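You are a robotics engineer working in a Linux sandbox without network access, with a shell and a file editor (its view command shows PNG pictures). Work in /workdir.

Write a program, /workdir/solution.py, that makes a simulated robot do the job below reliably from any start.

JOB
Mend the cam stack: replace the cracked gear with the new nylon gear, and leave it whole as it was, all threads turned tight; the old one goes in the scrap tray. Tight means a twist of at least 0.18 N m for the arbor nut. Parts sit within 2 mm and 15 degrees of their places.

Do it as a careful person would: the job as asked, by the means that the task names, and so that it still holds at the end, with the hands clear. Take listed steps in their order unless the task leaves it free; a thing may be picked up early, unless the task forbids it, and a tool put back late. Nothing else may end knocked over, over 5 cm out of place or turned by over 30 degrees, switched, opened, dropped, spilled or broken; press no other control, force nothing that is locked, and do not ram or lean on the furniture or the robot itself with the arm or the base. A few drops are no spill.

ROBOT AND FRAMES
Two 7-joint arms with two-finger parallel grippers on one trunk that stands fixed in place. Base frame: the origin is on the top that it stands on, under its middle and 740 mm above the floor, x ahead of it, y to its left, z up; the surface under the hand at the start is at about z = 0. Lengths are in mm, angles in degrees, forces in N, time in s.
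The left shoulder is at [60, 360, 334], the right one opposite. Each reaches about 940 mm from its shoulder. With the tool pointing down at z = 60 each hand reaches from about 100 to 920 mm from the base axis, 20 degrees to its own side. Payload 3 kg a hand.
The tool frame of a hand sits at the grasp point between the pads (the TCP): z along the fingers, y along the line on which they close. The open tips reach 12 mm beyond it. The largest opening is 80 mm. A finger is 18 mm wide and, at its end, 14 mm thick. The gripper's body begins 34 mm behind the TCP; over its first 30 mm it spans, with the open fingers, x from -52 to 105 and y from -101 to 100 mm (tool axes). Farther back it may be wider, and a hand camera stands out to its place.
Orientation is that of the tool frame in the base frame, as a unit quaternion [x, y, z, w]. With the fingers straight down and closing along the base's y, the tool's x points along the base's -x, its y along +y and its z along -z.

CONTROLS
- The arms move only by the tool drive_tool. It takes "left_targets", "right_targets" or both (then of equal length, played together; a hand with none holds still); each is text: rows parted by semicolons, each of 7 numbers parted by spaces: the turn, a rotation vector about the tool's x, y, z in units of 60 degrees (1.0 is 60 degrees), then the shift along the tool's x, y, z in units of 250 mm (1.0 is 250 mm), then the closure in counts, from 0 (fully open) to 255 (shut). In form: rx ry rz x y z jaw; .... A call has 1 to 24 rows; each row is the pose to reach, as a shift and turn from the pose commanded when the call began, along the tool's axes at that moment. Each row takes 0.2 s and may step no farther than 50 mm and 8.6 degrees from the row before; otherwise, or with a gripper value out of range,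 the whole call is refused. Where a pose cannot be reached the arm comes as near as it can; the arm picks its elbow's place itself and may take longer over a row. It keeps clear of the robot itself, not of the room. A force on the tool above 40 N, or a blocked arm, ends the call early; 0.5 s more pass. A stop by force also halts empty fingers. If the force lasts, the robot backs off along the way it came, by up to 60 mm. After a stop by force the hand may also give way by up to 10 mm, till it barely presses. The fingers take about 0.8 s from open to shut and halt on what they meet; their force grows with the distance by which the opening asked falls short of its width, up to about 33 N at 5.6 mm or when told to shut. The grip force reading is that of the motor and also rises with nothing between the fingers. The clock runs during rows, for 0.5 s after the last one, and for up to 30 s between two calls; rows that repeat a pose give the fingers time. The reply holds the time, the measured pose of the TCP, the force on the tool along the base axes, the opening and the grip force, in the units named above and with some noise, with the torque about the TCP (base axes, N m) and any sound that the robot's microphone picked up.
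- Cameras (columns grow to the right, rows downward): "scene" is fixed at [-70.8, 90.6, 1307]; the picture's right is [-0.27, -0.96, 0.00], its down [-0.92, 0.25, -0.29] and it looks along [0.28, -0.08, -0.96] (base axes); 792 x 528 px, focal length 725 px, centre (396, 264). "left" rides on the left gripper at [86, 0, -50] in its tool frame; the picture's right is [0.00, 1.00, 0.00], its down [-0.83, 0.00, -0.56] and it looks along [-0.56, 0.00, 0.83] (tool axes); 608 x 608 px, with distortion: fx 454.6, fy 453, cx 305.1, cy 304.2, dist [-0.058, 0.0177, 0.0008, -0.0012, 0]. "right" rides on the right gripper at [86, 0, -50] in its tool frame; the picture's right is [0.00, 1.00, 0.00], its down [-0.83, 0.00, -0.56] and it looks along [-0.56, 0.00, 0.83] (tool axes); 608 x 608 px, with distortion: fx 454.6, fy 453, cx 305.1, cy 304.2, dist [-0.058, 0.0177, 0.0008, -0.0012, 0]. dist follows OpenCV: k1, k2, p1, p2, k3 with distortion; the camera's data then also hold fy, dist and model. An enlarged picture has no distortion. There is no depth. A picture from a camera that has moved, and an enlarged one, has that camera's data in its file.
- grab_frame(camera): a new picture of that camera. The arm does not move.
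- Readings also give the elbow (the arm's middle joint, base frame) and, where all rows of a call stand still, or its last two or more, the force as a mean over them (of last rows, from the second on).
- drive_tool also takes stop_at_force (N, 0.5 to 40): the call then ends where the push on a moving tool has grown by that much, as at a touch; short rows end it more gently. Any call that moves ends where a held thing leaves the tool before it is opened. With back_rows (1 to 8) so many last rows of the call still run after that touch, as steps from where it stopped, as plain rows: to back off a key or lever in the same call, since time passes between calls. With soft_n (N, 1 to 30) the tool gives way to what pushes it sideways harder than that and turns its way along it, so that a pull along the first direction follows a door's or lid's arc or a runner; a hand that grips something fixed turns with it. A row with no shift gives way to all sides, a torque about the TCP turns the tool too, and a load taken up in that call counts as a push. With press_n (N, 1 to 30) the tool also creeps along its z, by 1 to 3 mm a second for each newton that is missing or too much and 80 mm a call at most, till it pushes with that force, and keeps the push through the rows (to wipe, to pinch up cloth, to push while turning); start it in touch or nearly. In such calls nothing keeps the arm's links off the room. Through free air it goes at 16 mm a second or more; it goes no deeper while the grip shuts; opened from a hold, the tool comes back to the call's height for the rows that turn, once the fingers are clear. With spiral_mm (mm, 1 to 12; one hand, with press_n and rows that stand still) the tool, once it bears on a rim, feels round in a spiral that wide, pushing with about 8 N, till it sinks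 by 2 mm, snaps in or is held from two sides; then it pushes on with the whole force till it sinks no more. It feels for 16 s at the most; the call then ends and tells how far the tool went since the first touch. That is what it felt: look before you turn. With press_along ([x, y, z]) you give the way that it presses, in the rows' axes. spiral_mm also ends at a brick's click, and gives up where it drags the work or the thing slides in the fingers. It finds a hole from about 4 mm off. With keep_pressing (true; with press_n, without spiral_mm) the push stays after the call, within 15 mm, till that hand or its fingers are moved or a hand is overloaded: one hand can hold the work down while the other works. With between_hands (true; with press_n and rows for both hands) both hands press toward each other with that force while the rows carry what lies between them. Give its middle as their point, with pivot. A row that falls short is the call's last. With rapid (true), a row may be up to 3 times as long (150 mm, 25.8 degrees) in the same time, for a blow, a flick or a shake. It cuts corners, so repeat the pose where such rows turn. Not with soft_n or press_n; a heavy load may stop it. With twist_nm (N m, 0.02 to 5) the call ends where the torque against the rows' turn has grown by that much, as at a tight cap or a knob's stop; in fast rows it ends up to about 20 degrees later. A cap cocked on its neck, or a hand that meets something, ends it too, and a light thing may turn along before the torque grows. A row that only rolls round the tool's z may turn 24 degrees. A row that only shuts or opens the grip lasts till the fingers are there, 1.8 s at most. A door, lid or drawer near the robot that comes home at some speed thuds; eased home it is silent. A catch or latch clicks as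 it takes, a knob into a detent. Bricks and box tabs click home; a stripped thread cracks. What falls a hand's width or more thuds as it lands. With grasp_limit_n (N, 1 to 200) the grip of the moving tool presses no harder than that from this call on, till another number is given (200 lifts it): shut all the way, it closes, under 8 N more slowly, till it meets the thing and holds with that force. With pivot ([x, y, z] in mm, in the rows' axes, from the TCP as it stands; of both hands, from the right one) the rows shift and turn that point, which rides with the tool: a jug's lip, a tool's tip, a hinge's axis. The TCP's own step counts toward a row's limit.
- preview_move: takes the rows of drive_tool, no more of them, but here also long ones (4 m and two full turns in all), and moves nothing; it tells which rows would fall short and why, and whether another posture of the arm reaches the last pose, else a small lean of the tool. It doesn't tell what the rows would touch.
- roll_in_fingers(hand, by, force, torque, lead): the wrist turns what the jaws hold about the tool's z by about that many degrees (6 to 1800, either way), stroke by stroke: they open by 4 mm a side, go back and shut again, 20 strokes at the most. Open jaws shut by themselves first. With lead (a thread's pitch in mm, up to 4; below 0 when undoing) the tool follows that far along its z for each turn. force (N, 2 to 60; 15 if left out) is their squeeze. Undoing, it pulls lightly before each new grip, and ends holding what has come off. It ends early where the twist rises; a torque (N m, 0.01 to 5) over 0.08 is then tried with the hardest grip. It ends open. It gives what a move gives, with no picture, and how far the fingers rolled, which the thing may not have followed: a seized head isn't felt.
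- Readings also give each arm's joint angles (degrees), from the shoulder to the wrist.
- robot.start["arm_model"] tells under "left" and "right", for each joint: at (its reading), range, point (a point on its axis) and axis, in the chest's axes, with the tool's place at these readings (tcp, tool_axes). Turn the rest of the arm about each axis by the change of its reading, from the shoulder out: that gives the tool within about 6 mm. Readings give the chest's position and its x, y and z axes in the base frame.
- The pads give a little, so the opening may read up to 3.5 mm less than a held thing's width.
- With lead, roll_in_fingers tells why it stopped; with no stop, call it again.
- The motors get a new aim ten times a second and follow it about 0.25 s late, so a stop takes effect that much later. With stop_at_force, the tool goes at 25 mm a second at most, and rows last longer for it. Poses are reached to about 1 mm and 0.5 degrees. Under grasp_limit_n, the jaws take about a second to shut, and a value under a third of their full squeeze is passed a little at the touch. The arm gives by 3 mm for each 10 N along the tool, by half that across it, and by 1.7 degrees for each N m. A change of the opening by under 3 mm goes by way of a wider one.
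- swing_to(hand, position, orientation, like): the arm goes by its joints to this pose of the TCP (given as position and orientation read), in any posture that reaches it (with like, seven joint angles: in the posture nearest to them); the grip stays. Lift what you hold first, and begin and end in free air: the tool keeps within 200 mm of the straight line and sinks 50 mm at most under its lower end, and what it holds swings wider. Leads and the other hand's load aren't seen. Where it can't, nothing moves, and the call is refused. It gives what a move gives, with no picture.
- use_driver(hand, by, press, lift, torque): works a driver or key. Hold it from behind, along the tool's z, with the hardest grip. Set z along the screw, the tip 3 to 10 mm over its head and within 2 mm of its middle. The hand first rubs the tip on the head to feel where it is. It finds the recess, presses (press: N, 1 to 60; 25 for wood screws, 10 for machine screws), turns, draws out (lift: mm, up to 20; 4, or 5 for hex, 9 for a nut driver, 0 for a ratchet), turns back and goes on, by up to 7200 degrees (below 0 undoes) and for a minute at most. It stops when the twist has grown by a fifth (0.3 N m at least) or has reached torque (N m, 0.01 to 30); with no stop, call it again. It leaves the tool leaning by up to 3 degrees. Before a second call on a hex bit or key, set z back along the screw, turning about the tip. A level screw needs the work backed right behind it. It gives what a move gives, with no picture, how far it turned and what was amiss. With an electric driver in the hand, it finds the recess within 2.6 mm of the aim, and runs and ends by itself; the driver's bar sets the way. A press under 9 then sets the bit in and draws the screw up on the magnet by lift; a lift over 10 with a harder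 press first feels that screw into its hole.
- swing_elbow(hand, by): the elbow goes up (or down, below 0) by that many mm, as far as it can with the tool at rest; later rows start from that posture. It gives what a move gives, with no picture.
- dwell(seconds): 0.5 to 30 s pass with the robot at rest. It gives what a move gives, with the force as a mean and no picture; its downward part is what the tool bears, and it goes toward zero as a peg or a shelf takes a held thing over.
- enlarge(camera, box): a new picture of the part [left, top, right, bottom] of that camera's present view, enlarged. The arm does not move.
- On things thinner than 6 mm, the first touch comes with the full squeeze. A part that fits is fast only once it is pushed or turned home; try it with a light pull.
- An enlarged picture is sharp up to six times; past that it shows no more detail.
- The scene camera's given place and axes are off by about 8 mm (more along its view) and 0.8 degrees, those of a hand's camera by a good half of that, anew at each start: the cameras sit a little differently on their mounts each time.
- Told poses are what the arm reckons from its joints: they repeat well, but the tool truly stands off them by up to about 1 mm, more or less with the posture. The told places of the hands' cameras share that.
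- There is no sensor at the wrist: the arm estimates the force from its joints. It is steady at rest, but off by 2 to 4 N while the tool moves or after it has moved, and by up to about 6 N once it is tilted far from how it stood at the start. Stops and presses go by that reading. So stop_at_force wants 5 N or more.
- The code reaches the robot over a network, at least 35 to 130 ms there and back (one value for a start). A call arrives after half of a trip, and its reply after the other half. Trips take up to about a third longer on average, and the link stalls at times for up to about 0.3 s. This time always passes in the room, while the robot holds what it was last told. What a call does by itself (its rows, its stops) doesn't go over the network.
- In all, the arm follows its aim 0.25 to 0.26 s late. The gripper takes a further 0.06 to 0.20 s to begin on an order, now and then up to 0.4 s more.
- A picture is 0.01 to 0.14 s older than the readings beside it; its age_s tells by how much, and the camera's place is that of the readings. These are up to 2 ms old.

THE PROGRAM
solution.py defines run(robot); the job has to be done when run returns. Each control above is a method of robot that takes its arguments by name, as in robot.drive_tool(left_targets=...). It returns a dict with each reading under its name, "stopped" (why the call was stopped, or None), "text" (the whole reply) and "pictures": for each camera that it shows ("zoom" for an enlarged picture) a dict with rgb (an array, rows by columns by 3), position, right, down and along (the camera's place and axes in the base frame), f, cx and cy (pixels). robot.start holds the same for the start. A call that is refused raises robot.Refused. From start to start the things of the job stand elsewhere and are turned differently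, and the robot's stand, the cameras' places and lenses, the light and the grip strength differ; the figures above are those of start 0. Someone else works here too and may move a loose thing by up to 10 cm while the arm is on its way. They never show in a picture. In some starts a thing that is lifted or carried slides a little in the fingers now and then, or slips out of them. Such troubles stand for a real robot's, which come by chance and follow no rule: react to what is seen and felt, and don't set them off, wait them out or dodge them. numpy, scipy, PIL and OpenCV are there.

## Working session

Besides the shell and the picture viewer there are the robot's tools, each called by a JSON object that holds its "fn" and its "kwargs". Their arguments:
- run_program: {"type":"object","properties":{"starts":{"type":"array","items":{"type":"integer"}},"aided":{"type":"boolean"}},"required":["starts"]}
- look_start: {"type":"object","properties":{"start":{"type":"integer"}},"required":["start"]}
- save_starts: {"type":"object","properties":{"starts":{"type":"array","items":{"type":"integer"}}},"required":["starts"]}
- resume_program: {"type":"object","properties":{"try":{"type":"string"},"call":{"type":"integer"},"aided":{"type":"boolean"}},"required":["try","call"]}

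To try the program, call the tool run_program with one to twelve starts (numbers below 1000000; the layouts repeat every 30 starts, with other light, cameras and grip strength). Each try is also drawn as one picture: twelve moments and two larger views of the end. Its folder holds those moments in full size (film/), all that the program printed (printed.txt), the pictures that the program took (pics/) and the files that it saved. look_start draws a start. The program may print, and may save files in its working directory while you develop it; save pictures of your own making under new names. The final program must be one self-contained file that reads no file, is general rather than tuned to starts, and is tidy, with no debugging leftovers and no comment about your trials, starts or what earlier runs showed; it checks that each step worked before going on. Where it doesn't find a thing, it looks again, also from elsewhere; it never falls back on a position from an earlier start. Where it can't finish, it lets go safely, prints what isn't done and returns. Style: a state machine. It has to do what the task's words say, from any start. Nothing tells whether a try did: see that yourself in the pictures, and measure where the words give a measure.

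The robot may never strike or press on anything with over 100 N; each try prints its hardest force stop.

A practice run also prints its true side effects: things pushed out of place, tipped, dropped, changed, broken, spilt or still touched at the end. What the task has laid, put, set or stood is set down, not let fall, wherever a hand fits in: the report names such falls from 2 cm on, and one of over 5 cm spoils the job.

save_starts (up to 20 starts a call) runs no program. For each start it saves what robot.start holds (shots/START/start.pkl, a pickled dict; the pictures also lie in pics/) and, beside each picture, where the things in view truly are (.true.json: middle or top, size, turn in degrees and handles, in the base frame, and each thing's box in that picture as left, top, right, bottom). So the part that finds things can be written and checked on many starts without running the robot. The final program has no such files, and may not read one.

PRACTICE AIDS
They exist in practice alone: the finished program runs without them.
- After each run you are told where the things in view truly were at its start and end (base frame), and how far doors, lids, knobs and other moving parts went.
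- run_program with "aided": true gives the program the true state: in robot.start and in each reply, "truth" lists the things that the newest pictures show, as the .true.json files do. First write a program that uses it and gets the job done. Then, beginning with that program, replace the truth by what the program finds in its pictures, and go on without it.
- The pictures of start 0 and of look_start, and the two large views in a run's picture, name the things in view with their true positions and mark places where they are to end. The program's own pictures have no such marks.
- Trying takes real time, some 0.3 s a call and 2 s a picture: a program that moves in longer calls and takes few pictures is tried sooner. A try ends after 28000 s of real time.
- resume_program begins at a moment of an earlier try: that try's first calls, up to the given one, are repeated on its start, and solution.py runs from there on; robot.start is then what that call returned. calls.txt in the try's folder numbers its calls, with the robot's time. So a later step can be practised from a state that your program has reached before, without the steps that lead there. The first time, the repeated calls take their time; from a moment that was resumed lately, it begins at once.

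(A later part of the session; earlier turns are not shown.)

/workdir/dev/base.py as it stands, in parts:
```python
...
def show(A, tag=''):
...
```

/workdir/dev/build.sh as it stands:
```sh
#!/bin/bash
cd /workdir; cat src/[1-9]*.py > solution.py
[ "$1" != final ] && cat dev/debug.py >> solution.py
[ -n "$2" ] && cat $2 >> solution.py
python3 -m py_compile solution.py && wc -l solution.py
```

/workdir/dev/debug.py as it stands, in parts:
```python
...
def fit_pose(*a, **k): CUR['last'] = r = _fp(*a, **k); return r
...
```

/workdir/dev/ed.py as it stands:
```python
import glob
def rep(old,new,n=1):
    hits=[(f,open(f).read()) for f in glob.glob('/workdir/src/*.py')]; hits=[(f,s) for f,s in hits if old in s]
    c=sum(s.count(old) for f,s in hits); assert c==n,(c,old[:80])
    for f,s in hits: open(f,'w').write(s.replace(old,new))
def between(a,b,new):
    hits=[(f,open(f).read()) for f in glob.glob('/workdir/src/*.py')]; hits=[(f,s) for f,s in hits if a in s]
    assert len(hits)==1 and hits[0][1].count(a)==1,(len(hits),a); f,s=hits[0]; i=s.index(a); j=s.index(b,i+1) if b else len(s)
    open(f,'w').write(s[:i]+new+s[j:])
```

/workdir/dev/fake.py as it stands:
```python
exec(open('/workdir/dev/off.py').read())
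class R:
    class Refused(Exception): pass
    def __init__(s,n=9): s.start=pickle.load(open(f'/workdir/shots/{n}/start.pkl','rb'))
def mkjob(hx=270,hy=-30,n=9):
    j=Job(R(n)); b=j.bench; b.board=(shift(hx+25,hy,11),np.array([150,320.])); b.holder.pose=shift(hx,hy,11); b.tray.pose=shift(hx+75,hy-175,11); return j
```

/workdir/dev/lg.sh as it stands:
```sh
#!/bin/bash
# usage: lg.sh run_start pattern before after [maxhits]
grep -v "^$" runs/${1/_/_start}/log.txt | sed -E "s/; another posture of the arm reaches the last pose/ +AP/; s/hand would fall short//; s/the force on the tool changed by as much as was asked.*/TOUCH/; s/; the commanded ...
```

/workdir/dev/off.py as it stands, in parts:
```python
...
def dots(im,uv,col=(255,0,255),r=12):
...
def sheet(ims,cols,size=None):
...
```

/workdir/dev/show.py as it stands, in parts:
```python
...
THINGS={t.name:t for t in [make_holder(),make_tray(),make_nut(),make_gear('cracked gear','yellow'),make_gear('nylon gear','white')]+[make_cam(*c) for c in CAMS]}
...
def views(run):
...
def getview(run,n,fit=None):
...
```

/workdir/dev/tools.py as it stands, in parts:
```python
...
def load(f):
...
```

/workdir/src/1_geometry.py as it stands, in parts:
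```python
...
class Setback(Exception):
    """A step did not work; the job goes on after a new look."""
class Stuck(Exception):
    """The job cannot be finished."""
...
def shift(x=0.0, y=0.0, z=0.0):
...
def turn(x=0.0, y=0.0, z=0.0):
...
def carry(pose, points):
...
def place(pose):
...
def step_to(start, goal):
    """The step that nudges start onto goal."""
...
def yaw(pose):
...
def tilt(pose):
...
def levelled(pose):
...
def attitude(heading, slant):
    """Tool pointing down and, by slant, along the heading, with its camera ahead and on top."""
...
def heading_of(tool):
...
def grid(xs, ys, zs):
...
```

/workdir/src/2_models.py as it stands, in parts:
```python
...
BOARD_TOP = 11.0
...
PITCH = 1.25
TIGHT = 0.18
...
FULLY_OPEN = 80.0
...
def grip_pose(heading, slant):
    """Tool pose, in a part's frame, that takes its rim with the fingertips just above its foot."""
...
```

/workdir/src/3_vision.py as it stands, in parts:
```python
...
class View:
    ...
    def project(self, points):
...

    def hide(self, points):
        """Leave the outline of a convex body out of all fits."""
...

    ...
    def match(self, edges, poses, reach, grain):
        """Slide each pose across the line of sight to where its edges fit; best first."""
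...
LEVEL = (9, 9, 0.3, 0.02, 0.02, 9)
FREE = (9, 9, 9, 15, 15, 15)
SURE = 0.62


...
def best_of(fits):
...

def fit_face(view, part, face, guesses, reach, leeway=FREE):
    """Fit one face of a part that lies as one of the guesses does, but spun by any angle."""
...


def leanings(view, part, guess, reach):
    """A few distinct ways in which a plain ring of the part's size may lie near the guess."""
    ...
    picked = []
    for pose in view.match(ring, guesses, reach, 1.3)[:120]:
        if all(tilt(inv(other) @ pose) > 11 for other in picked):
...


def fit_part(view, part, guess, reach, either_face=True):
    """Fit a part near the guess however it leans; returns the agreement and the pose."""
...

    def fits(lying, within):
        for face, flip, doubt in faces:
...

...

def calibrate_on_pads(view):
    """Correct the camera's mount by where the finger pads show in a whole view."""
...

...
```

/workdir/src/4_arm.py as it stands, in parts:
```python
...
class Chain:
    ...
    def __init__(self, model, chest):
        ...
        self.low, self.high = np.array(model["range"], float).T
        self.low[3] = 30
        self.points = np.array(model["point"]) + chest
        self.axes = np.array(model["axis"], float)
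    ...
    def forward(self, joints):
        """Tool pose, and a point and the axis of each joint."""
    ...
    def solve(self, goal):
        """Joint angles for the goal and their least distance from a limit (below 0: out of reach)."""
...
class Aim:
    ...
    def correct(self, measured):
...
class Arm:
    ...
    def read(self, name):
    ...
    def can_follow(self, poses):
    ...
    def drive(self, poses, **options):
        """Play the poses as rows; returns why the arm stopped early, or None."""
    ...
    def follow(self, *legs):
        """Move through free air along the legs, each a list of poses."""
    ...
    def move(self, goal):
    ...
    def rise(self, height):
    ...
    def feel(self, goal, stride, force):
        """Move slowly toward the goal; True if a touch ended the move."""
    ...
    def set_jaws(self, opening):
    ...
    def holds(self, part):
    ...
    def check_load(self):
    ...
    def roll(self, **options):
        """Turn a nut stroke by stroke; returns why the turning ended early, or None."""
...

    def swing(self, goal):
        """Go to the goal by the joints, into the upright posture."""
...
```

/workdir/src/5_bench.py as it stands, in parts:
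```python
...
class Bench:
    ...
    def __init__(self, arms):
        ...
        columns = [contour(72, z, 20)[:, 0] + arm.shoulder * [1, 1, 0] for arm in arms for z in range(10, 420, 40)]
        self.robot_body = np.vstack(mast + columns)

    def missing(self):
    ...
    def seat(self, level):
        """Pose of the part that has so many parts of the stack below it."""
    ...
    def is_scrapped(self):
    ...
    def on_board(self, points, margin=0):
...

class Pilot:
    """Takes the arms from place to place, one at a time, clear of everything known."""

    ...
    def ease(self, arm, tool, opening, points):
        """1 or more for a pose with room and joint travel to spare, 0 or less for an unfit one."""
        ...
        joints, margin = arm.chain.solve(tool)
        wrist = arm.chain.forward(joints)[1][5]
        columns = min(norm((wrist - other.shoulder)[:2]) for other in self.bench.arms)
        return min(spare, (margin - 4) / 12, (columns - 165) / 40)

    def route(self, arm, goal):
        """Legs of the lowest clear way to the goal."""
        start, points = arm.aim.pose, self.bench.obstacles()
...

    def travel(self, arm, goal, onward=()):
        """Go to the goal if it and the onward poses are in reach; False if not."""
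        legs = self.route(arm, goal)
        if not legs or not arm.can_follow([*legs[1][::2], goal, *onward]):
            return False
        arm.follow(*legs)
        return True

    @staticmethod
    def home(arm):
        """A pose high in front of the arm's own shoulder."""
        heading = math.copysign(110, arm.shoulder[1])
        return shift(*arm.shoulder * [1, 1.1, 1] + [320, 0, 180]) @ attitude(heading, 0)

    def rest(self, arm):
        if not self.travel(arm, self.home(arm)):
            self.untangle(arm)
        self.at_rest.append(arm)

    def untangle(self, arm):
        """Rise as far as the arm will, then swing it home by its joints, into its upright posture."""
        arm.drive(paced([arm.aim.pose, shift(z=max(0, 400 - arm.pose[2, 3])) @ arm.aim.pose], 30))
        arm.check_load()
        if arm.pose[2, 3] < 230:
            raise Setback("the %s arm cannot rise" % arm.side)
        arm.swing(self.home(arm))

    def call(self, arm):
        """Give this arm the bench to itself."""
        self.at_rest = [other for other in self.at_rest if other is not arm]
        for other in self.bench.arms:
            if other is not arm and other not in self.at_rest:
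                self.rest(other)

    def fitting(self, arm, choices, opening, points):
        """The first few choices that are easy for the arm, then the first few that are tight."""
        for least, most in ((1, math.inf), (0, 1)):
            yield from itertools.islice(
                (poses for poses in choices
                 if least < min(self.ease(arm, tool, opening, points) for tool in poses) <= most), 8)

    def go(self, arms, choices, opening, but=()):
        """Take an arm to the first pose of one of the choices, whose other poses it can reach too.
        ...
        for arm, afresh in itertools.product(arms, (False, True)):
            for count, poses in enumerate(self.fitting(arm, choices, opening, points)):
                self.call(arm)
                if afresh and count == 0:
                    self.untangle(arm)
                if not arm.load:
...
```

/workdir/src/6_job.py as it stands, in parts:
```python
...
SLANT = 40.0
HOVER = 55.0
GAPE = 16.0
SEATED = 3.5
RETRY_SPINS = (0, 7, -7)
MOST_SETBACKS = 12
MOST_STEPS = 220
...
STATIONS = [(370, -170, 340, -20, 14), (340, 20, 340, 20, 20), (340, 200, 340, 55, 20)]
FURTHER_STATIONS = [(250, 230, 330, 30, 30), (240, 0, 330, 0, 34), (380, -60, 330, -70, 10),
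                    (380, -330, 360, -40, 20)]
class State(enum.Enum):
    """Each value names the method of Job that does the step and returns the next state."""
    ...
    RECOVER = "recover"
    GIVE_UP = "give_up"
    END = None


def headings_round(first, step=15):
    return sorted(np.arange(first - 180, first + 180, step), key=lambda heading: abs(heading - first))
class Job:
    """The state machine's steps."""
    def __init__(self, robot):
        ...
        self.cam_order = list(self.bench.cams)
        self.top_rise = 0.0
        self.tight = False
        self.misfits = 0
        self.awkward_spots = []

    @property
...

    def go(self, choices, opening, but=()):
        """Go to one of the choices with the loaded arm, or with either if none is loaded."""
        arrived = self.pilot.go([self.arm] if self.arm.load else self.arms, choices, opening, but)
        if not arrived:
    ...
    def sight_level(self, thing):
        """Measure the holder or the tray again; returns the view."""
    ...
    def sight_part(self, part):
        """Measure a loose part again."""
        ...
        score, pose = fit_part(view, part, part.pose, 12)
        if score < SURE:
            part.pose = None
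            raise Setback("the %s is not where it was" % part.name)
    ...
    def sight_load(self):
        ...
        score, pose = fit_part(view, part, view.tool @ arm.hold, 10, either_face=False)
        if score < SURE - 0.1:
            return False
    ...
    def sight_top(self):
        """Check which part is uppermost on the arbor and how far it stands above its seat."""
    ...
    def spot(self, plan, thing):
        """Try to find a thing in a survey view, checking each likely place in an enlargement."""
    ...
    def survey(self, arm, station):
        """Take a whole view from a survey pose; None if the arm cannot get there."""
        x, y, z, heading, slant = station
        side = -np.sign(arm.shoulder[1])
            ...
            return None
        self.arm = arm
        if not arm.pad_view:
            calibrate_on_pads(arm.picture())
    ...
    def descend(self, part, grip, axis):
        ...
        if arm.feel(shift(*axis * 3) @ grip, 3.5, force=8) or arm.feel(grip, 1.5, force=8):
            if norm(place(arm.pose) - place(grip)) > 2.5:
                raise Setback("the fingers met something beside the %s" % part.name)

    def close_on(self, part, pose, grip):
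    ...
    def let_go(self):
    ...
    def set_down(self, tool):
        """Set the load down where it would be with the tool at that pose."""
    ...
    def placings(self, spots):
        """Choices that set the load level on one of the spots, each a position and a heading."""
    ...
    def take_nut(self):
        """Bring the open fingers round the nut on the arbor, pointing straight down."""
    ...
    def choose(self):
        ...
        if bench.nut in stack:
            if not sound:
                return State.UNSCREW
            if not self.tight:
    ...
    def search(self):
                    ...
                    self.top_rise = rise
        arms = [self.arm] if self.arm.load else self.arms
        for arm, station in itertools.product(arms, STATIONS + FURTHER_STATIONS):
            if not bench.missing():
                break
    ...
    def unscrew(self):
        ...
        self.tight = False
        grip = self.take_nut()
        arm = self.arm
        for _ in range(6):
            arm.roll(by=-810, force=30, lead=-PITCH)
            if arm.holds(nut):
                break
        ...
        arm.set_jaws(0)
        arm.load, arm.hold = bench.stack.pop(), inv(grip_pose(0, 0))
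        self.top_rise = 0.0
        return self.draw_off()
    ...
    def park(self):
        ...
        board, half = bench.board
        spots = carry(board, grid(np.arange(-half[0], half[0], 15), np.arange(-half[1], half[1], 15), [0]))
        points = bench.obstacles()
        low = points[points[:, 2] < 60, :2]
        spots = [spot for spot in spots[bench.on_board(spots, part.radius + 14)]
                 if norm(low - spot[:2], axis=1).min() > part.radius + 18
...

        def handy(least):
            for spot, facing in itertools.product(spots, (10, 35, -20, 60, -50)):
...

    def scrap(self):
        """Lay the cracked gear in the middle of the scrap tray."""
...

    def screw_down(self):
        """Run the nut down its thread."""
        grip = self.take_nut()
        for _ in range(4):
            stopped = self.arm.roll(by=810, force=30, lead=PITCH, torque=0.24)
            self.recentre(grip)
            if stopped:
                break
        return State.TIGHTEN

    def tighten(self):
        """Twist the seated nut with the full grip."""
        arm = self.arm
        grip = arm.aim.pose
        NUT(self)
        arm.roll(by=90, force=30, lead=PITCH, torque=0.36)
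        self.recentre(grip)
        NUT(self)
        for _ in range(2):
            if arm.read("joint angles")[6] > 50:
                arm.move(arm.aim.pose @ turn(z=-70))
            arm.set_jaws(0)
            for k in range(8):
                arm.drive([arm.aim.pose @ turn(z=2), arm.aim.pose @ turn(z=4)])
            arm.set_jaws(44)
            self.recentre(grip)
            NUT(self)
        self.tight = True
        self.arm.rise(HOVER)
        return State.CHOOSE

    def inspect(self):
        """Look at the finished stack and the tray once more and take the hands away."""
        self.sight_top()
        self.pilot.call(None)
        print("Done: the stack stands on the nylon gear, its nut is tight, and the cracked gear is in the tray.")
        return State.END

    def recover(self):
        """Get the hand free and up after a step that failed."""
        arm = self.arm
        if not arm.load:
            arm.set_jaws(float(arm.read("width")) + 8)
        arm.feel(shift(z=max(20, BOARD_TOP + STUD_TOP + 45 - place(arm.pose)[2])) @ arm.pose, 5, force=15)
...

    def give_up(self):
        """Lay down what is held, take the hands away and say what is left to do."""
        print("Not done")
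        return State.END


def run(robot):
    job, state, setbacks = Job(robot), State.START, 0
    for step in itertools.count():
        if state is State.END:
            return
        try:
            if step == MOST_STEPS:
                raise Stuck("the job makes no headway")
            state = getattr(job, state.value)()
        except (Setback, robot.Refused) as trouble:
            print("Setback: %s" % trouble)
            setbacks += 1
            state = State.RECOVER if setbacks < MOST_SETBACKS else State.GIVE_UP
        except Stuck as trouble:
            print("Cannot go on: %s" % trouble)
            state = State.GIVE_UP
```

View /tmp/m.png

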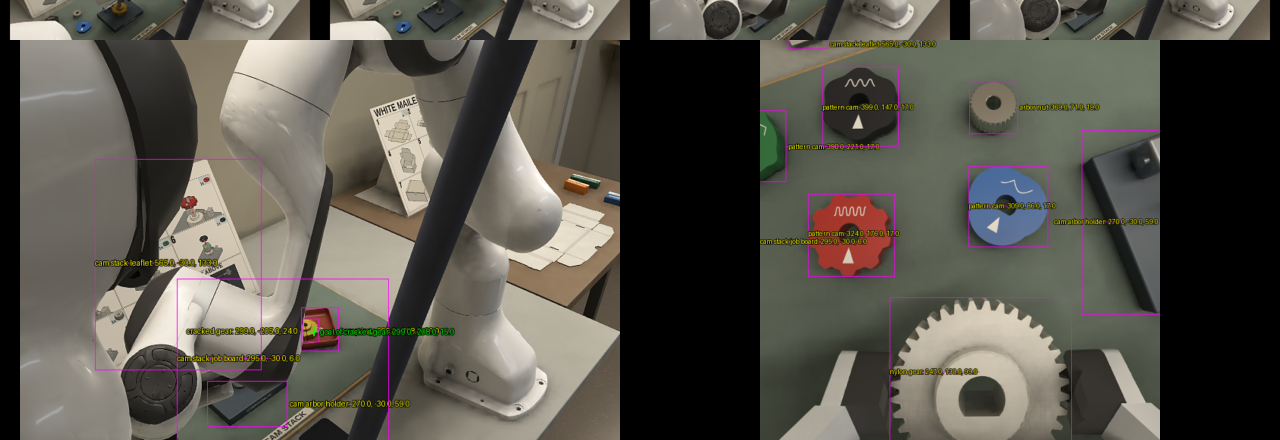

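```bash
cd /workdir && python3 - <<'E'
import pickle
for r,n in (('015_start0',63),('015_start4',63),('015_start6',70),('015_start10',70),('014_start5',63)):
    V=pickle.load(open(f'runs/{r}/views.pkl','rb'))
    print(r,[(k,t['yaw'],t['foot_top_z'][0]) for k in (10,11,n-1,n,n+1) for t in V[k]['reply']['truth'] if 'nut' in t['name']], V[11]['reply']['right_gripper_force'])
E
for s in 0 1 2 3 4 6 7 8 9 10 11 12; do echo S$s $(awk '/== unscrew/{exit} /fit_/{for(i=1;i<=NF;i++) if($i ~ /^0\.[0-9][0-9]$/){printf "%s:%s ", $(i-1), $i; break}}' runs/015_start$s/log.txt); done; dev/lg.sh 015_11 'nylon gear is not' 4 14 | grep -E "fit_|=="
```

```text
015_start0 [(10, -90.0, 95.0), (11, 88.0, 125.0), (62, -81.0, 128.0), (63, -82.0, 102.0), (64, -120.0, 95.0)] 33.8
015_start4 [(10, -90.0, 95.0), (11, 90.0, 128.0), (62, -22.0, 128.0), (63, -21.0, 102.0), (64, -48.0, 95.0)] 31.2
015_start6 [(10, -90.0, 95.0), (11, 80.0, 125.0), (69, -97.0, 128.0), (70, -97.0, 102.0), (71, -144.0, 95.0)] 36.5
015_start10 [(10, -90.0, 95.0), (11, 79.0, 128.0), (69, -31.0, 128.0), (70, -31.0, 102.0), (71, -63.0, 95.0)] 39.9
014_start5 [(10, -90.0, 95.0), (11, 89.0, 126.0), (62, -32.0, 128.0), (63, -32.0, 102.0), (64, -66.0, 95.0)] 41.8
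S0 holder:0.68 holder:0.68 tray:0.96 tray:0.95 gear:0.87
S1 holder:0.70 holder:0.71 tray:0.94 tray:0.95 gear:0.86
S2 holder:0.78 holder:0.78 tray:0.95 tray:0.97 gear:0.87
S3 holder:0.81 holder:0.85 tray:0.94 tray:0.91 gear:0.84
S4 holder:0.79 holder:0.84 tray:0.89 tray:0.92 gear:0.87
S6 holder:0.78 holder:0.81 tray:0.95 tray:0.97 gear:0.90
S7 holder:0.71 holder:0.72 tray:0.94 tray:0.95 gear:0.86
S8 holder:0.30 holder:0.81 tray:0.93 tray:0.79 gear:0.84
S9 holder:0.77 holder:0.78 tray:0.94 tray:0.86 gear:0.88
S10 holder:0.74 holder:0.77 tray:0.91 tray:0.95 gear:0.89
S11 holder:0.70 holder:0.70 tray:0.94 tray:0.96 gear:0.86
S12 holder:0.81 holder:0.85 tray:0.79 tray:0.89 gear:0.86
 v37 fit_part nylon gear 0.08 (244.8 -100.3 41.1 y-123.7 t55.6) 0.6s
== recover None t 447.9
== search None t 453.1
 v38 fit_level arbor holder 0.89 (319.0 69.8 10.8 y-0.1 t0.0) 0.0s
 v40 fit_part nylon gear 0.89 (245.0 -208.9 11.2 y143.9 t0.2) 0.1s
== fetch None t 463.5
 v41 fit_part nylon gear 0.88 (245.1 -209.9 10.8 y144.0 t0.1) 0.1s
```

```bash
cd /workdir && python3 - <<'E'
exec(open('dev/ed.py').read())
between('''def fit_face(view''','''def leanings(''','''def fit_face(view, part, face, guess, reach):
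    """Fit one face of a part that lies about as the guess does, but spun by any angle."""
    edges, key = np.vstack(face), face[1]
    # A plain ring hardly shows its tilt, so it keeps close to that of the guess.
    leeway = FREE if part.period else (9, 9, 9, 0.4, 0.4, 0.4)
    spins = np.arange(0, part.period or 1, 2.5)
    rough = view.match(edges, [guess @ turn(z=spin) for spin in spins], reach, 0.6)[0]
    pose = fit_pose(view, edges, rough, leeway, (1.6, 1.2, 0.8, 0.5, 0.4) if part.period else (0.6, 0.4))[1]
    if part.period:
        pose = view.match(key, [pose @ turn(z=spin) for spin in np.arange(0, 360, part.period)], 1, 0.3)[0]
        keyed = fit_pose(view, key, pose, (1, 1, 0.1, 0.1, 0.1, 60), (1, 0.7, 0.5))[1]
        pose = pose @ turn(z=part.period * round(yaw(inv(pose) @ keyed) / part.period))
        pose = fit_pose(view, edges, pose, leeway, (1.6, 1.2, 0.8))[1]
    score, pose = fit_pose(view, edges, pose, leeway, (0.5, 0.4))
    return score * view.looks_onto(part.lying(pose) @ shift(z=part.height)), pose


''')
rep('''    def hide(self, points):''','''    def looks_onto(self, pose):
        """Whether the camera sees the pose's x-y plane from above, and not edge-on."""
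        eye = place(inv(pose) @ self.camera)
        return eye[2] > 0.3 * norm(eye)

    def hide(self, points):''')
rep('''    for pose in view.match(ring, guesses, reach, 1.3)[:120]:''','''    guesses = [pose for pose in guesses if view.looks_onto(pose @ shift(z=part.height))]
    for pose in view.match(ring, guesses or [guess], reach, 1.3)[:120]:''')
between('''    def fits(lying, within):''','''def calibrate_on_pads''','''    def fits(guesses, within, leaning_doubt):
        for lying, (face, flip, doubt) in itertools.product(guesses, faces):
            score, pose = fit_face(view, part, face, lying @ flip, within)
            leaning = min(tilt(part.lying(pose)), 20) / 20
            yield score - doubt * (len(faces) > 1) - leaning * leaning_doubt, pose

    guess = part.lying(guess)
    sight = place(guess) - place(view.camera)
    doubt = 0 if part.period else 0.15
    plain = best_of(fits([shift(*sight * depth) @ guess for depth in (-0.025, 0, 0.025)], reach, doubt))
    if plain[0] > SURE + 0.15:
        return plain
    return best_of([plain, *fits([levelled(guess)], reach, doubt), *fits(leanings(view, part, guess, reach), 3, doubt)])


''')
E
cat > dev/regress.py <<'E'
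# refit all logged fit_part calls and compare with the truth
import sys; args=sys.argv[1:]; __name__='x'
exec(open('/workdir/dev/show.py').read())
from multiprocessing import Pool
import os
def one(run):
    out=[]
    for n,d in enumerate(views(run)):
        for k,(name,th,a,kw,r,h) in enumerate(d['fits']):
            if name!='fit_part' or args[0] not in th+'.': continue
            v=getview(run,n,k); t=THINGS[th]; s,p=fit_part(v,t,*a,**kw)
            out.append((run,n,th,r[0],r[1],s,p,a[0],'either_face' in kw))
    return out
runs=sorted(os.path.basename(os.path.dirname(f)) for pat in args[1:] for f in glob.glob(f'/workdir/runs/{pat}/views.pkl'))
res=[x for r in runs for x in one(r)]
pickle.dump(res,open('/tmp/res.pkl','wb'))
E
python3 dev/regress.py nut '015*' 014_start5 && python3 - <<'E'
exec(open('dev/off.py').read())
last=None
for run,n,th,s0,p0,s,p,g,held in pickle.load(open('/tmp/res.pkl','rb')):
    if run!=last: print('\n'+run[9:],end=': '); last=run
    print('v%d%s %.2f/t%.0f>%.2f/t%.0f,z%.0f (g%.0f)'%(n,'H'*held,s0,tilt(p0),s,tilt(p),p[2,3],tilt(g)),end='; ')
E
```

```text
5: v11H 0.68/t0>0.72/t0,z126 (g0); v12 0.75/t0>0.75/t0,z11 (g0); v59 0.78/t0>0.78/t0,z10 (g0); v60H 0.78/t4>0.75/t0,z46 (g0); v61H 0.90/t1>0.90/t0,z129 (g0); 
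0: v11H 0.83/t24>0.68/t0,z126 (g0); v12 0.99/t21>0.15/t13,z10 (g0); v58 0.99/t0>0.25/t20,z25 (g21); v59 0.79/t0>0.79/t0,z11 (g0); v60H 0.83/t3>0.81/t0,z47 (g0); v61H 0.83/t1>0.86/t0,z129 (g0); 
1: v11H 0.77/t23>0.76/t0,z125 (g0); v12 0.62/t1>0.60/t0,z15 (g0); v59 0.78/t32>0.76/t0,z11 (g0); v60 0.59/t3>0.68/t0,z11 (g32); v63 0.30/t3>0.29/t0,z1 (g0); v64 0.55/t51>0.26/t0,z-4 (g0); 
10: v11H 0.75/t24>0.74/t0,z128 (g1); v12 0.59/t1>0.58/t0,z14 (g0); v15 0.37/t47>0.24/t0,z7 (g0); v16 0.31/t15>0.24/t0,z8 (g0); v17 0.25/t53>0.14/t0,z-4 (g0); v19 0.34/t46>0.26/t0,z20 (g0); v20 0.37/t48>0.25/t0,z21 (g0); v21 0.31/t48>0.25/t0,z13 (g0); v23 0.98/t1>0.98/t0,z10 (g0); v66 0.84/t0>0.82/t0,z11 (g0); v67H 0.83/t2>0.79/t0,z46 (g0); v68H 0.86/t2>0.82/t0,z129 (g0); 
11: v11H 0.78/t28>0.71/t0,z126 (g0); v12 0.60/t1>0.58/t0,z14 (g0); v15 0.35/t52>0.24/t0,z18 (g0); v16 0.53/t51>0.24/t0,z-5 (g0); 
12: v11H 0.77/t0>0.79/t0,z127 (g0); v12 0.75/t1>0.74/t0,z11 (g0); v55 0.85/t1>0.85/t0,z10 (g0); v56H 0.76/t5>0.75/t0,z46 (g0); v57H 0.92/t3>0.91/t0,z129 (g0); v58 0.82/t10>0.82/t0,z10 (g0); v59 0.62/t6>0.71/t0,z11 (g10); v62 0.92/t50>0.15/t0,z12 (g0); 
2: v11H 0.83/t24>0.69/t0,z128 (g0); v12 0.48/t3>0.52/t0,z14 (g0); v15 0.28/t42>0.15/t0,z22 (g0); v16 0.35/t45>0.27/t0,z9 (g0); v17 0.33/t33>0.29/t0,z-1 (g0); v19 0.97/t0>0.97/t0,z9 (g0); 
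3: v11H 0.94/t29>0.70/t0,z125 (g0); 
4: v11H 0.97/t24>0.73/t0,z128 (g0); v12 1.00/t0>0.17/t0,z14 (g0); v59 0.87/t0>0.87/t0,z10 (g0); v60H 0.84/t4>0.80/t0,z46 (g0); v61H 0.88/t0>0.88/t0,z129 (g0); 
6: v11H 0.97/t24>0.75/t0,z125 (g0); v12 0.98/t21>0.29/t8,z8 (g0); v55 0.98/t0>0.51/t5,z26 (g21); v56 0.81/t26>0.72/t0,z11 (g0); v57 0.72/t0>0.70/t0,z11 (g26); v58 0.81/t26>0.75/t0,z11 (g0); v59 0.69/t0>0.63/t0,z16 (g26); v60 0.80/t26>0.74/t0,z11 (g0); v61 0.94/t0>0.92/t0,z11 (g26); v62 0.82/t25>0.74/t0,z11 (g0); v63 0.78/t3>0.98/t0,z11 (g25); v64 0.73/t27>0.71/t0,z11 (g0); v65 0.98/t0>0.98/t0,z11 (g27); v66 0.78/t0>0.80/t0,z11 (g0); v67H 0.80/t3>0.80/t0,z46 (g0); v68H 0.92/t3>0.85/t0,z128 (g0); 
7: v11H 0.83/t28>0.68/t1,z123 (g0); v12 0.55/t1>0.62/t0,z11 (g0); v15 0.33/t50>0.22/t0,z17 (g0); v16 0.51/t49>0.30/t0,z-3 (g0); v17 0.40/t43>0.22/t0,z25 (g0); v19 0.37/t40>0.23/t48,z58 (g0); v20 0.92/t0>0.92/t0,z8 (g0); 
8: v11H 0.70/t0>0.71/t0,z126 (g1); v12 0.78/t0>0.78/t0,z11 (g0); 
9: v11H 0.82/t0>0.82/t0,z126 (g0); v12 0.77/t0>0.77/t0,z11 (g0); 
```

```bash
cd /workdir && python3 - <<'E'
exec(open('dev/ed.py').read())
between('''def fit_face(view''','''def leanings(''','''def fit_face(view, part, face, guess, reach):
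    """Fit one face of a part that lies about as the guess does, but spun by any angle."""
    edges, key = np.vstack(face), face[1]
    if not part.period:
        # A plain ring hardly shows its tilt, so it keeps close to that of the guess.
        return fit_pose(view, edges, view.match(edges, [guess], reach, 0.25)[0], STEADY, (0.5, 0.4, 0.3))
    spun = [guess @ turn(z=spin) for spin in np.arange(0, part.period, 2.5)]
    pose = fit_pose(view, edges, view.match(edges, spun, reach, 0.6)[0], FREE)[1]
    pose = view.match(key, [pose @ turn(z=spin) for spin in np.arange(0, 360, part.period)], 1, 0.3)[0]
    keyed = fit_pose(view, key, pose, (1, 1, 0.1, 0.1, 0.1, 60), (1, 0.7, 0.5))[1]
    return fit_pose(view, edges, pose @ turn(z=part.period * round(yaw(inv(pose) @ keyed) / part.period)), FREE)


''')
rep('''FREE = (9, 9, 9, 15, 15, 15)
''','''STEADY = (9, 9, 9, 0.4, 0.4, 0.4)
FREE = (9, 9, 9, 15, 15, 15)
''')
rep('''            leaning = min(tilt(part.lying(pose)), 20) / 20
''','''            score *= view.looks_onto(part.lying(pose) @ shift(z=part.height))
            leaning = min(tilt(part.lying(pose)), 20) / 20
''')
E
python3 dev/regress.py . '015*' 014_start5 && cat > dev/rres.py <<'E'
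exec(open('dev/off.py').read())
R=pickle.load(open('/tmp/res.pkl','rb'))
import collections
S=collections.defaultdict(list)
for run,n,th,s0,p0,s,p,g,held in R:
    S[th,held].append(s)
    d=step_to(p0,p)
    if 'nut' not in th and max(s,s0)>0.5 and (abs(d).max()>1.5 or s<s0-0.05): print(run,n,th,held,'%.2f %.2f'%(s0,s),d)
for k in sorted(S): print(k,' '.join('%d'%(100*x) for x in sorted(S[k])[:45]))
E
python3 dev/rres.py
```

```text
015_start1 32 nylon gear True 0.57 0.59 [ 0.04  0.    0.02 -0.02 -0.01  9.98]
015_start11 35 nylon gear False 0.92 0.19 [  25.54   31.6    -1.14   93.91 -135.2    50.68]
015_start11 36 nylon gear False 0.79 0.19 [ -2.64  -5.19 -18.37 130.54 103.88 -47.86]
('arbor nut', False) 12 13 15 18 18 20 20 21 23 23 23 24 24 25 25 25 25 25 26 26 27 28 35 37 40 55 56 60 67 72 73 73 74 74 75 75 75 76 77 77 77 79 79 80 81
('arbor nut', True) 71 71 71 73 74 75 75 75 75 76 76 77 78 82 82 82 82 82 82 84 85 85 86 87 88
('black cam', False) 83 84 84 85 85 86 88 89 90 90 91 92 92 92 92 93 93 93 94 94 94 95 95
('black cam', True) 81 83 84 84 84 85 86 86 87 90 90 90 91 91 91 91 92 92 92 92 92 92 92 92 93 93 93 93 93 93 95
('blue cam', False) 96 96 97 97 97 97 97 97 98 98 98 98 98 98 98 98 98 98 98 98 98
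('blue cam', True) 89 92 92 92 92 93 93 94 94 94 94 94 94 94 94 94 94 94 94 94 94 95 95 95 95 95 95 95 96 96
('cracked gear', False) 78 79 79 80 80 80 80 81 81 81 82 84
('cracked gear', True) 77 77 78 78 79 79 81 81 81 82 82 82 82 83 83 84 84 84 84 85 85 85 85 86
('green cam', False) 92 93 93 93 93 94 94 95 95 95 96 96 96 96 96 96 96 96 96 96 97
('green cam', True) 84 85 87 87 89 89 89 89 89 90 90 90 90 91 91 91 91 91 91 91 91 92 92 92 92 92 92 92 93 93
('nylon gear', False) 1 18 18 78 81 81 82 82 82 82 82 83 83 84 84 84 85 85 85 85 86 86 87 87 87 87 87 87 87 87 88 88 88 88 88 89 89 89 90 91
('nylon gear', True) 50 56 58 59 66 70 78 79 79 81 83 83 83 83 84 84 84 84 84 86 86 86 87 88 88 89
('red cam', False) 16 18 19 21 25 26 26 29 29 30 32 35 97 97 97 97 97 97 97 97 97 97 97 97 97 98 98 98 98 98 98 98 98 98 98 98 98 98 98 98
('red cam', True) 83 88 89 90 90 90 90 91 91 91 91 91 91 91 91 92 92 92 92 92 92 92 92 93 93 93 93 93 93 94 94 94
```

```bash
cd /workdir && cat > dev/rshow.py <<'E'
import sys; cond=sys.argv[1]; __name__='x'
exec(open('/workdir/dev/show.py').read())
ims=[]
for run,n,th,s0,p0,s,p,g,held in pickle.load(open('/tmp/res.pkl','rb')):
    if eval(cond):
        v=getview(run,n,-1); t=THINGS[th]; E=np.vstack(t.underside) if tilt(p)>90 else t.edges
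        im=dots(np.clip(v.tone*1.25-55,0,255),v.project(carry(p,E[:,0]))); cv2.putText(im,'%s v%d %.2f z%.1f t%.0f'%(run,n,s,p[2,3],tilt(p)),(4,20),0,.7,(255,255,0),2); ims.append(im)
sheet(ims[:8],min(4,len(ims)),int(sys.argv[2]))
E
python3 dev/rshow.py "'nut' in th and 0.5<s<0.7" 400
```

```text
(no output)
```

View /tmp/m.png

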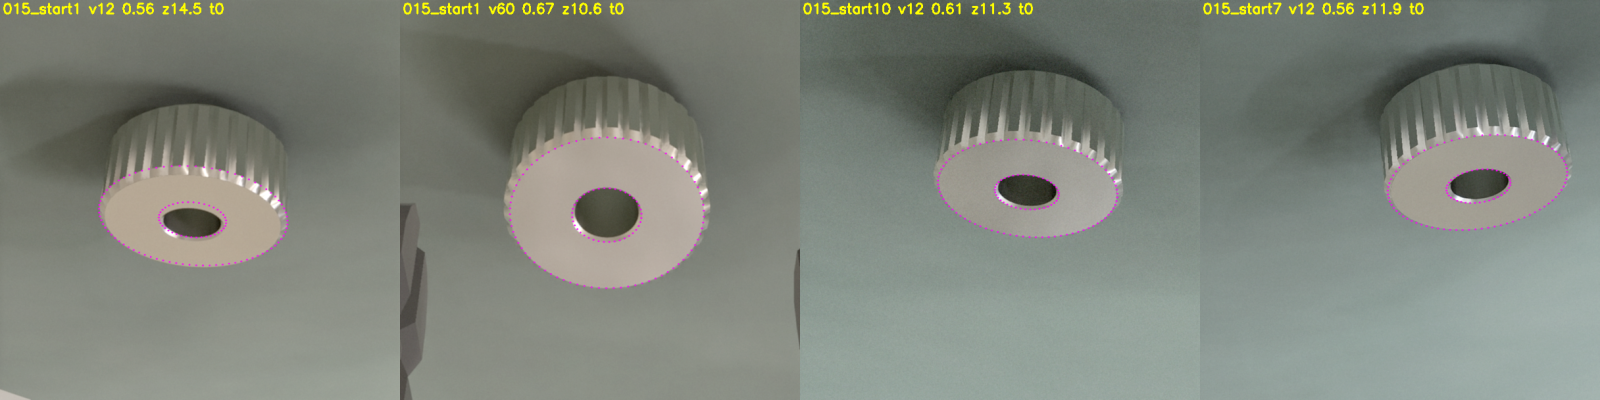

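```bash
cd /workdir && python3 - <<'E'
exec(open('dev/ed.py').read())
rep("STEADY, (0.5, 0.4, 0.3))","STEADY, (0.5, 0.3, 0.4))")
rep('''SURE = 0.62
''','''FOUND = 0.5
SURE = 0.62
''')
rep("SURE - 0.1","FOUND",2)
rep('''        if score < SURE:
            part.pose = None''','''        if score < FOUND:
            part.pose = None''')
rep('''        self.low[3] = 30
''','''        self.low[[3, 5]] = 30, 0  # neither the elbow nor the wrist may straighten
''')
rep('''    def swing(self, goal):''','''    def raise_elbow(self):
        """Bring the elbow back up if it has drifted sideways."""
        joints = self.read("joint angles")
        if abs(math.sin(math.radians(joints[1])) * math.sin(math.radians(joints[2]))) > 0.1:
            self.reply = self.robot.swing_elbow(hand=self.side, by=200)
            self.aim.correct(self.pose)
            self.check_load()

    def swing(self, goal):''')
between('''        wrist = arm.chain.forward(joints)[1][5]''','''    def route(''','''        wrist = arm.chain.forward(joints)[1][5]
        other_shoulder = norm((wrist - arm.shoulder * [1, -1, 1])[:2])
        mast = norm(self.bench.mast - wrist, axis=1).min()
        return min(spare, (margin - 4) / 14, (other_shoulder - 250) / 50, (mast - 70) / 50)

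''')
rep('''        self.robot_body = np.vstack(mast + columns)''','''        self.mast, self.robot_body = np.vstack(mast), np.vstack(mast + columns)''')
between('''    def travel(self, arm''','''    def fitting(''','''    def travel(self, arm, goal, onward=()):
        """Go to the goal if it and the onward poses are in reach; False if not."""
        legs = self.route(arm, goal)
        if not legs or not arm.can_follow([*legs[1][::2], goal, *onward]):
            return False
        arm.follow(*legs)
        return True

    @staticmethod
    def station(arm, x, y, z, heading, slant):
        """A pose that is given for the right arm and mirrored for the left one."""
        side = -np.sign(arm.shoulder[1])
        return shift(x, side * y, z) @ attitude(side * heading, slant)

    def untangle(self, arm):
        """Take the arm up into free air and swing it, by its joints, into its upright posture."""
        hub = self.station(arm, *HUB)
        arm.raise_elbow()
        if not self.travel(arm, hub):
            for aloft in (shift(60, 0, 90) @ arm.pose, shift(*place(hub)) @ attitude(heading_of(arm.pose), 0)):
                self.travel(arm, aloft)
        if arm.pose[2, 3] < 300:
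            arm.feel(shift(z=330 - arm.pose[2, 3]) @ arm.aim.pose, 5, force=15)
        if arm.pose[2, 3] < 200:
            raise Setback("the %s arm cannot rise" % arm.side)
        arm.swing(hub)

    def rest(self, arm):
        if arm not in self.at_rest:
            self.untangle(arm)
            self.travel(arm, self.station(arm, *HOME))
            self.at_rest.append(arm)

    def call(self, arm):
        """Give this arm the bench to itself."""
        for other in self.bench.arms:
            if other is not arm:
                self.rest(other)
        if arm in self.at_rest:
            self.at_rest.remove(arm)
            self.untangle(arm)
        arm.raise_elbow()

''')
between('''            for count, poses in enumerate(self.fitting''','''                if not arm.load:
                    arm.opening = opening''','''            for count, poses in enumerate(self.fitting(arm, choices, opening, points)):
                if count == 0:
                    (self.untangle if afresh else self.call)(arm)
''')
rep('''class Pilot:
''','''# Poses of the right arm (x, y, z, heading, slant): in free air over the bench, and out of the way.
HUB = (440, -170, 370, -90, 0)
HOME = (400, -400, 500, -110, 0)


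class Pilot:
''')
between('''        def handy(least):''','''    def scrap(self):''','''        ways = [(self.pilot.ease(self.arms[0], shift(*spot) @ grip_pose(facing, SLANT), part.width + GAPE, points),
                 spot, facing + skew) for spot in spots for facing in (0, -25, 25, -50)]
        handy = [way[1:] for way in ways if way[0] > 1.2]
        anyhow = itertools.product(spots, headings_round(heading_of(arm.pose), 90))
        poses = self.go(self.placings(handy), part.width + 8, tight=False)
        poses = poses or self.go(self.placings([*handy, *anyhow]), part.width + 8)
        if not poses:
            raise Stuck("there is no free spot for the %s" % part.name)
        self.set_down(poses[1])
        return State.CHOOSE

''')
rep('''arm.pose)

        ways''','''arm.pose)
        ways''')
rep("grid(np.arange(-half[0], half[0], 15), np.arange(-half[1], half[1], 15), [0])","grid(np.arange(-half[0], half[0], 18), np.arange(-half[1], half[1], 18), [0])")
rep("def go(self, choices, opening, but=()):","def go(self, choices, opening, but=(), tight=True):")
rep("self.arms, choices, opening, but)","self.arms, choices, opening, but, tight)")
rep("def go(self, arms, choices, opening, but=()):","def go(self, arms, choices, opening, but=(), tight=True):")
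rep("def fitting(self, arm, choices, opening, points):","def fitting(self, arm, choices, opening, points, tight):")
rep("self.fitting(arm, choices, opening, points))","self.fitting(arm, choices, opening, points, tight))")
rep("for least, most in ((1, math.inf), (0, 1)):","for least, most in [(1, math.inf)] + [(0, 1)] * tight:")
rep("then the first few that are tight.","then, if allowed, the first few tight ones.")
between('''        x, y, z, heading, slant = station''','''        self.arm = arm
        if not arm.pad_view''','''        if not self.pilot.go([arm], [[self.pilot.station(arm, *station)]], FULLY_OPEN):
            return None
''')
between('''        arms = [self.arm] if self.arm.load else self.arms
        for arm, station''','''            if not bench.missing():''','''        arm = self.arm if self.arm.load else self.arms[0]
        for station in 2 * (STATIONS + FURTHER_STATIONS):
''')
between('''    def screw_down(self):''','''    def recover(self):''','''    def screw_down(self):
        """Run the nut down its thread until the twist is well past tight."""
        grip = self.take_nut()
        for _ in range(4):
            stopped = self.arm.roll(by=810, force=30, lead=PITCH, torque=TIGHT + 0.06)
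            self.recentre(grip)
            if stopped:
                return State.TIGHTEN
        self.nut_astray = True
        raise Setback("the nut does not draw tight")

    def tighten(self):
        """Twist the nut on with the full grip, then see that it has come down onto the stack."""
        arm = self.arm
        begin = arm.aim.pose @ turn(z=-TWIST * (arm.read("joint angles")[6] > 0))
        for _ in range(3):
            arm.move(begin)
            arm.set_jaws(0)
            if not arm.holds(self.bench.nut):
                raise Setback("the fingers did not get hold of the nut")
            arm.drive([arm.aim.pose @ turn(z=angle) for angle in range(3, TWIST + 1, 3)], twist_nm=0.6)
            arm.set_jaws(self.bench.nut.width + GAPE)
        arm.move(begin)
        proof = arm.roll(by=90, force=30, lead=PITCH, torque=TIGHT + 0.03) or ""
        self.recentre(begin)
        arm.rise(HOVER)
        self.sight_top()
        self.nut_astray = self.top_rise > self.nut_rise + 1.6
        self.tight = "torque asked" in proof and not self.nut_astray
        if not self.tight:
            raise Setback("the nut is not tight on the stack")
        return State.CHOOSE

    def inspect(self):
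        """See that the cracked gear still lies in the tray."""
        bench = self.bench
        above = shift(*place(bench.tray.pose)) @ shift(z=130)
        views = [[above @ grip_pose(heading, slant)] for slant in (20, 0) for heading in headings_round(0, 30)]
        if self.go(views, FULLY_OPEN):
            self.sight_level(bench.tray)
            self.sight_part(bench.old_gear)
        return State.RETIRE if bench.is_scrapped() else State.CHOOSE

''')
between('''    def give_up(self):''',None,'''    def give_up(self):
        """Lay what is held on a free spot."""
        self.recover()
        if self.arm.load:
            self.park()
        return State.RETIRE

    def unload(self):
        """Lower what is held straight down until something bears it, and let go."""
        arm = self.arm
        if arm.load:
            arm.feel(shift(z=BOARD_TOP - arm.pose[2, 3]) @ arm.aim.pose, 3, force=8)
            self.let_go()
            arm.rise(HOVER)
        return State.RETIRE

    def retire(self):
        """Take the hands away."""
        for arm in self.arms:
            self.pilot.rest(arm)
        return State.REPORT

    def report(self):
        """Say what has been done and what has not."""
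        stack = self.bench.stack
        undone = ["the %s is not in its place on the arbor" % part.name
                  for level, part in enumerate(self.wanted) if stack[level:level + 1] != [part]]
        undone += ["the arbor nut has not been tightened on the mended stack"] * (not self.tight)
        undone += ["the cracked gear is not in the scrap tray"] * (not self.bench.is_scrapped())
        print("Not done: %s." % "; ".join(undone) if undone else
              "Done: the stack stands on the nylon gear, its nut is tight, and the cracked gear is in the tray.")
        return State.END


# Where a state of the wind-down leads if it fails.
LAST_RESORTS = {State.GIVE_UP: State.UNLOAD, State.UNLOAD: State.RETIRE, State.RETIRE: State.REPORT}


def run(robot):
    job, state, steps, setbacks = Job(robot), State.START, 0, 0
    while state is not State.END:
        steps += 1
        try:
            if steps == MOST_STEPS:
                raise Stuck("the job makes no headway")
            state = getattr(job, state.value)()
        except (Setback, robot.Refused) as trouble:
            print("Setback: %s" % trouble)
            setbacks += 1
            state = LAST_RESORTS.get(state, State.RECOVER if setbacks < MOST_SETBACKS else State.GIVE_UP)
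        except Stuck as trouble:
            print("Cannot go on: %s" % trouble)
            state = LAST_RESORTS.get(state, State.GIVE_UP)
''')
rep('''    GIVE_UP = "give_up"
''','''    GIVE_UP = "give_up"
    UNLOAD = "unload"
    RETIRE = "retire"
    REPORT = "report"
''')
rep('''SEATED = 3.5
''','''SEATED = 3.5
TWIST = 45
''')
rep('''        self.top_rise = 0.0
        self.tight = False
''','''        self.top_rise = 0.0
        self.nut_rise = None
        self.nut_astray = False
        self.tight = False
''')
rep('''            if not sound:
                return State.UNSCREW''','''            if not sound or self.nut_astray:
                return State.UNSCREW''')
rep('''        grip = self.take_nut()
        arm = self.arm
''','''        grip = self.take_nut()
        arm = self.arm
        if self.nut_rise is None:
            self.nut_rise = self.top_rise
''')
rep('''inv(grip_pose(0, 0))
        self.top_rise = 0.0''','''inv(grip_pose(0, 0))
        self.top_rise, self.nut_astray = 0.0, False''')
rep('''        spots = [spot for spot in spots[bench.on_board(spots, part.radius + 14)]''','''        spots = [spot for spot in spots[bench.on_board(spots, part.radius + 14)]''')
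E
dev/build.sh; sed -n '/def park/,/def scrap/p' src/6_job.py
```

```text
1642 solution.py
    def park(self):
        """Lay the load on a free spot of the board, from where it can be taken for mounting."""
        bench, arm, part = self.bench, self.arm, self.arm.load
        board, half = bench.board
        spots = carry(board, grid(np.arange(-half[0], half[0], 18), np.arange(-half[1], half[1], 18), [0]))
        points = bench.obstacles()
        low = points[points[:, 2] < 60, :2]
        spots = [spot for spot in spots[bench.on_board(spots, part.radius + 14)]
                 if norm(low - spot[:2], axis=1).min() > part.radius + 18
                 and norm(spot - place(bench.tray.pose)) > bench.tray.radius
                 and all(norm(spot - awkward) > 40 for awkward in self.awkward_spots)]
        # The far rows fill first, so that the hand need not reach over what is parked.
        spots.sort(key=lambda spot: norm(spot - place(bench.holder.pose)) - 3 * spot[0])
        skew = heading_of(inv(part.lying(arm.pose @ arm.hold)) @ arm.pose)
        ways = [(self.pilot.ease(self.arms[0], shift(*spot) @ grip_pose(facing, SLANT), part.width + GAPE, points),
                 spot, facing + skew) for spot in spots for facing in (0, -25, 25, -50)]
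        handy = [way[1:] for way in ways if way[0] > 1.2]
        anyhow = itertools.product(spots, headings_round(heading_of(arm.pose), 90))
        poses = self.go(self.placings(handy), part.width + 8, tight=False)
        poses = poses or self.go(self.placings([*handy, *anyhow]), part.width + 8)
        if not poses:
            raise Stuck("there is no free spot for the %s" % part.name)
        self.set_down(poses[1])
        return State.CHOOSE

    def scrap(self):
```

```bash
cd /workdir && python3 - <<'E'
exec(open('dev/fake.py').read())
for n in range(15):
    s=R(n).start; print(n,[round(x) for x in s['left_position']],[round(x) for x in s['right_position']],end=' | ')
j=mkjob(); a=j.arms[0]; print()
for r in (280,300,320,340,380): print(r,[a.chain.solve(shift(60+r*.5,-360+r*.866,11+z)@grip_pose(0,0))[0][[3,5]].round() for z in (0,55)],end=' ')
print()
for h in (0,25,35,44,55,68,80,100): print(h,a.chain.solve(shift(327,302,11)@grip_pose(h,40))[0].round())
E
python3 - <<'E'
__name__='x'
exec(open('/workdir/dev/show.py').read())
nut=THINGS['arbor nut']
for run,ns in (('015_start0',(10,63,64)),('015_start6',(10,70,71)),('015_start4',(10,63,64)),('015_start1',(10,)),('015_start2',(10,)),('015_start3',(10,)),('015_start9',(10,)),('015_start7',(10,))):
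  for n in ns:
    v=getview(run,n,-1); seat=v.fits[-1][2][0]
    F=[fit_face(v,nut,nut.top,seat@shift(z=r),2) for r in np.arange(0,14,1.5)]
    F=sorted({(round(s,2),round(place(inv(seat)@p)[2],1)) for s,p in F},reverse=True)[:4]
    print(run,n,'old %.1f'%place(inv(seat)@v.fits[-1][4][1])[2],' '.join('%.2f@%.1f'%f for f in F))
E
```

```text
0 [551, 199, 284] [537, -247, 380] | 1 [527, 173, 391] [563, -264, 386] | 2 [594, 82, 330] [488, -406, 387] | 3 [504, 186, 294] [433, -283, 336] | 4 [578, 359, 350] [517, -80, 333] | 5 [498, 386, 344] [535, -71, 379] | 6 [540, 142, 341] [458, -298, 317] | 7 [493, 241, 335] [582, -236, 387] | 8 [468, 282, 323] [587, -103, 365] | 9 [526, 38, 301] [496, -440, 390] | 10 [552, 389, 313] [516, -168, 315] | 11 [524, 282, 382] [593, -294, 292] | 12 [545, 222, 348] [596, -276, 358] | 13 [521, 272, 369] [518, -152, 366] | 14 [576, 257, 358] [570, -211, 362] | 
280 [array([173.,  -6.]), array([177.,   8.])] 300 [array([170.,  -4.]), array([173.,   9.])] 320 [array([167.,  -2.]), array([170.,  10.])] 340 [array([164.,   0.]), array([166.,  11.])] 380 [array([157.,   5.]), array([159.,  14.])] 
0 [ 74.  53.   0.  88. -60.  45. -59.]
25 [ 69.  50.   0.  95. -81.  27. -63.]
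35 [ 67.  50.   0.  95. -90.  20. -64.]
44 [ 65.  50.   0.  94. -99.  13. -64.]
55 [  63.   52.    0.   91. -112.    6.  -62.]
68 [  68.   52.    0.  107.    0.  -20. -180.]
80 [ 73.  52.   0.  90. 113.   5.  62.]
100 [69. 50.  0. 95. 91. 19. 64.]
015_start0 10 old 2.3 0.88@3.1 0.88@0.1 0.87@3.3 0.86@2.0
015_start0 63 old 8.2 0.89@6.3 0.87@7.8 0.85@8.0 0.85@7.9
015_start0 64 old 3.1 0.88@4.1 0.87@2.8 0.86@3.2 0.85@3.8
015_start6 10 old 2.7 0.92@-0.1 0.87@2.7 0.86@3.0 0.85@8.2
015_start6 70 old 8.3 0.93@7.3 0.92@7.8 0.91@7.9 0.90@7.9
015_start6 71 old 2.6 0.92@0.3 0.90@3.6 0.85@1.8 0.84@8.4
015_start4 10 old 0.0 0.87@-0.2 0.87@-0.3 0.86@2.0 0.83@7.5
015_start4 63 old 7.7 0.87@7.5 0.87@6.9 0.85@7.7 0.85@7.6
015_start4 64 old 0.1 0.88@0.1 0.88@0.0 0.85@3.5 0.84@3.6
015_start1 10 old 2.1 0.89@2.2 0.85@-0.4 0.84@1.0 0.83@3.7
015_start2 10 old -0.1 0.88@-0.2 0.87@0.2 0.86@1.7 0.82@7.6
015_start3 10 old 2.8 0.82@8.0 0.82@-0.7 0.81@8.0 0.80@2.9
015_start9 10 old -0.3 0.83@2.2 0.83@0.2 0.83@-0.4 0.78@7.1
015_start7 10 old -0.3 0.90@-0.3 0.90@-0.4 0.87@1.9 0.83@3.8
```

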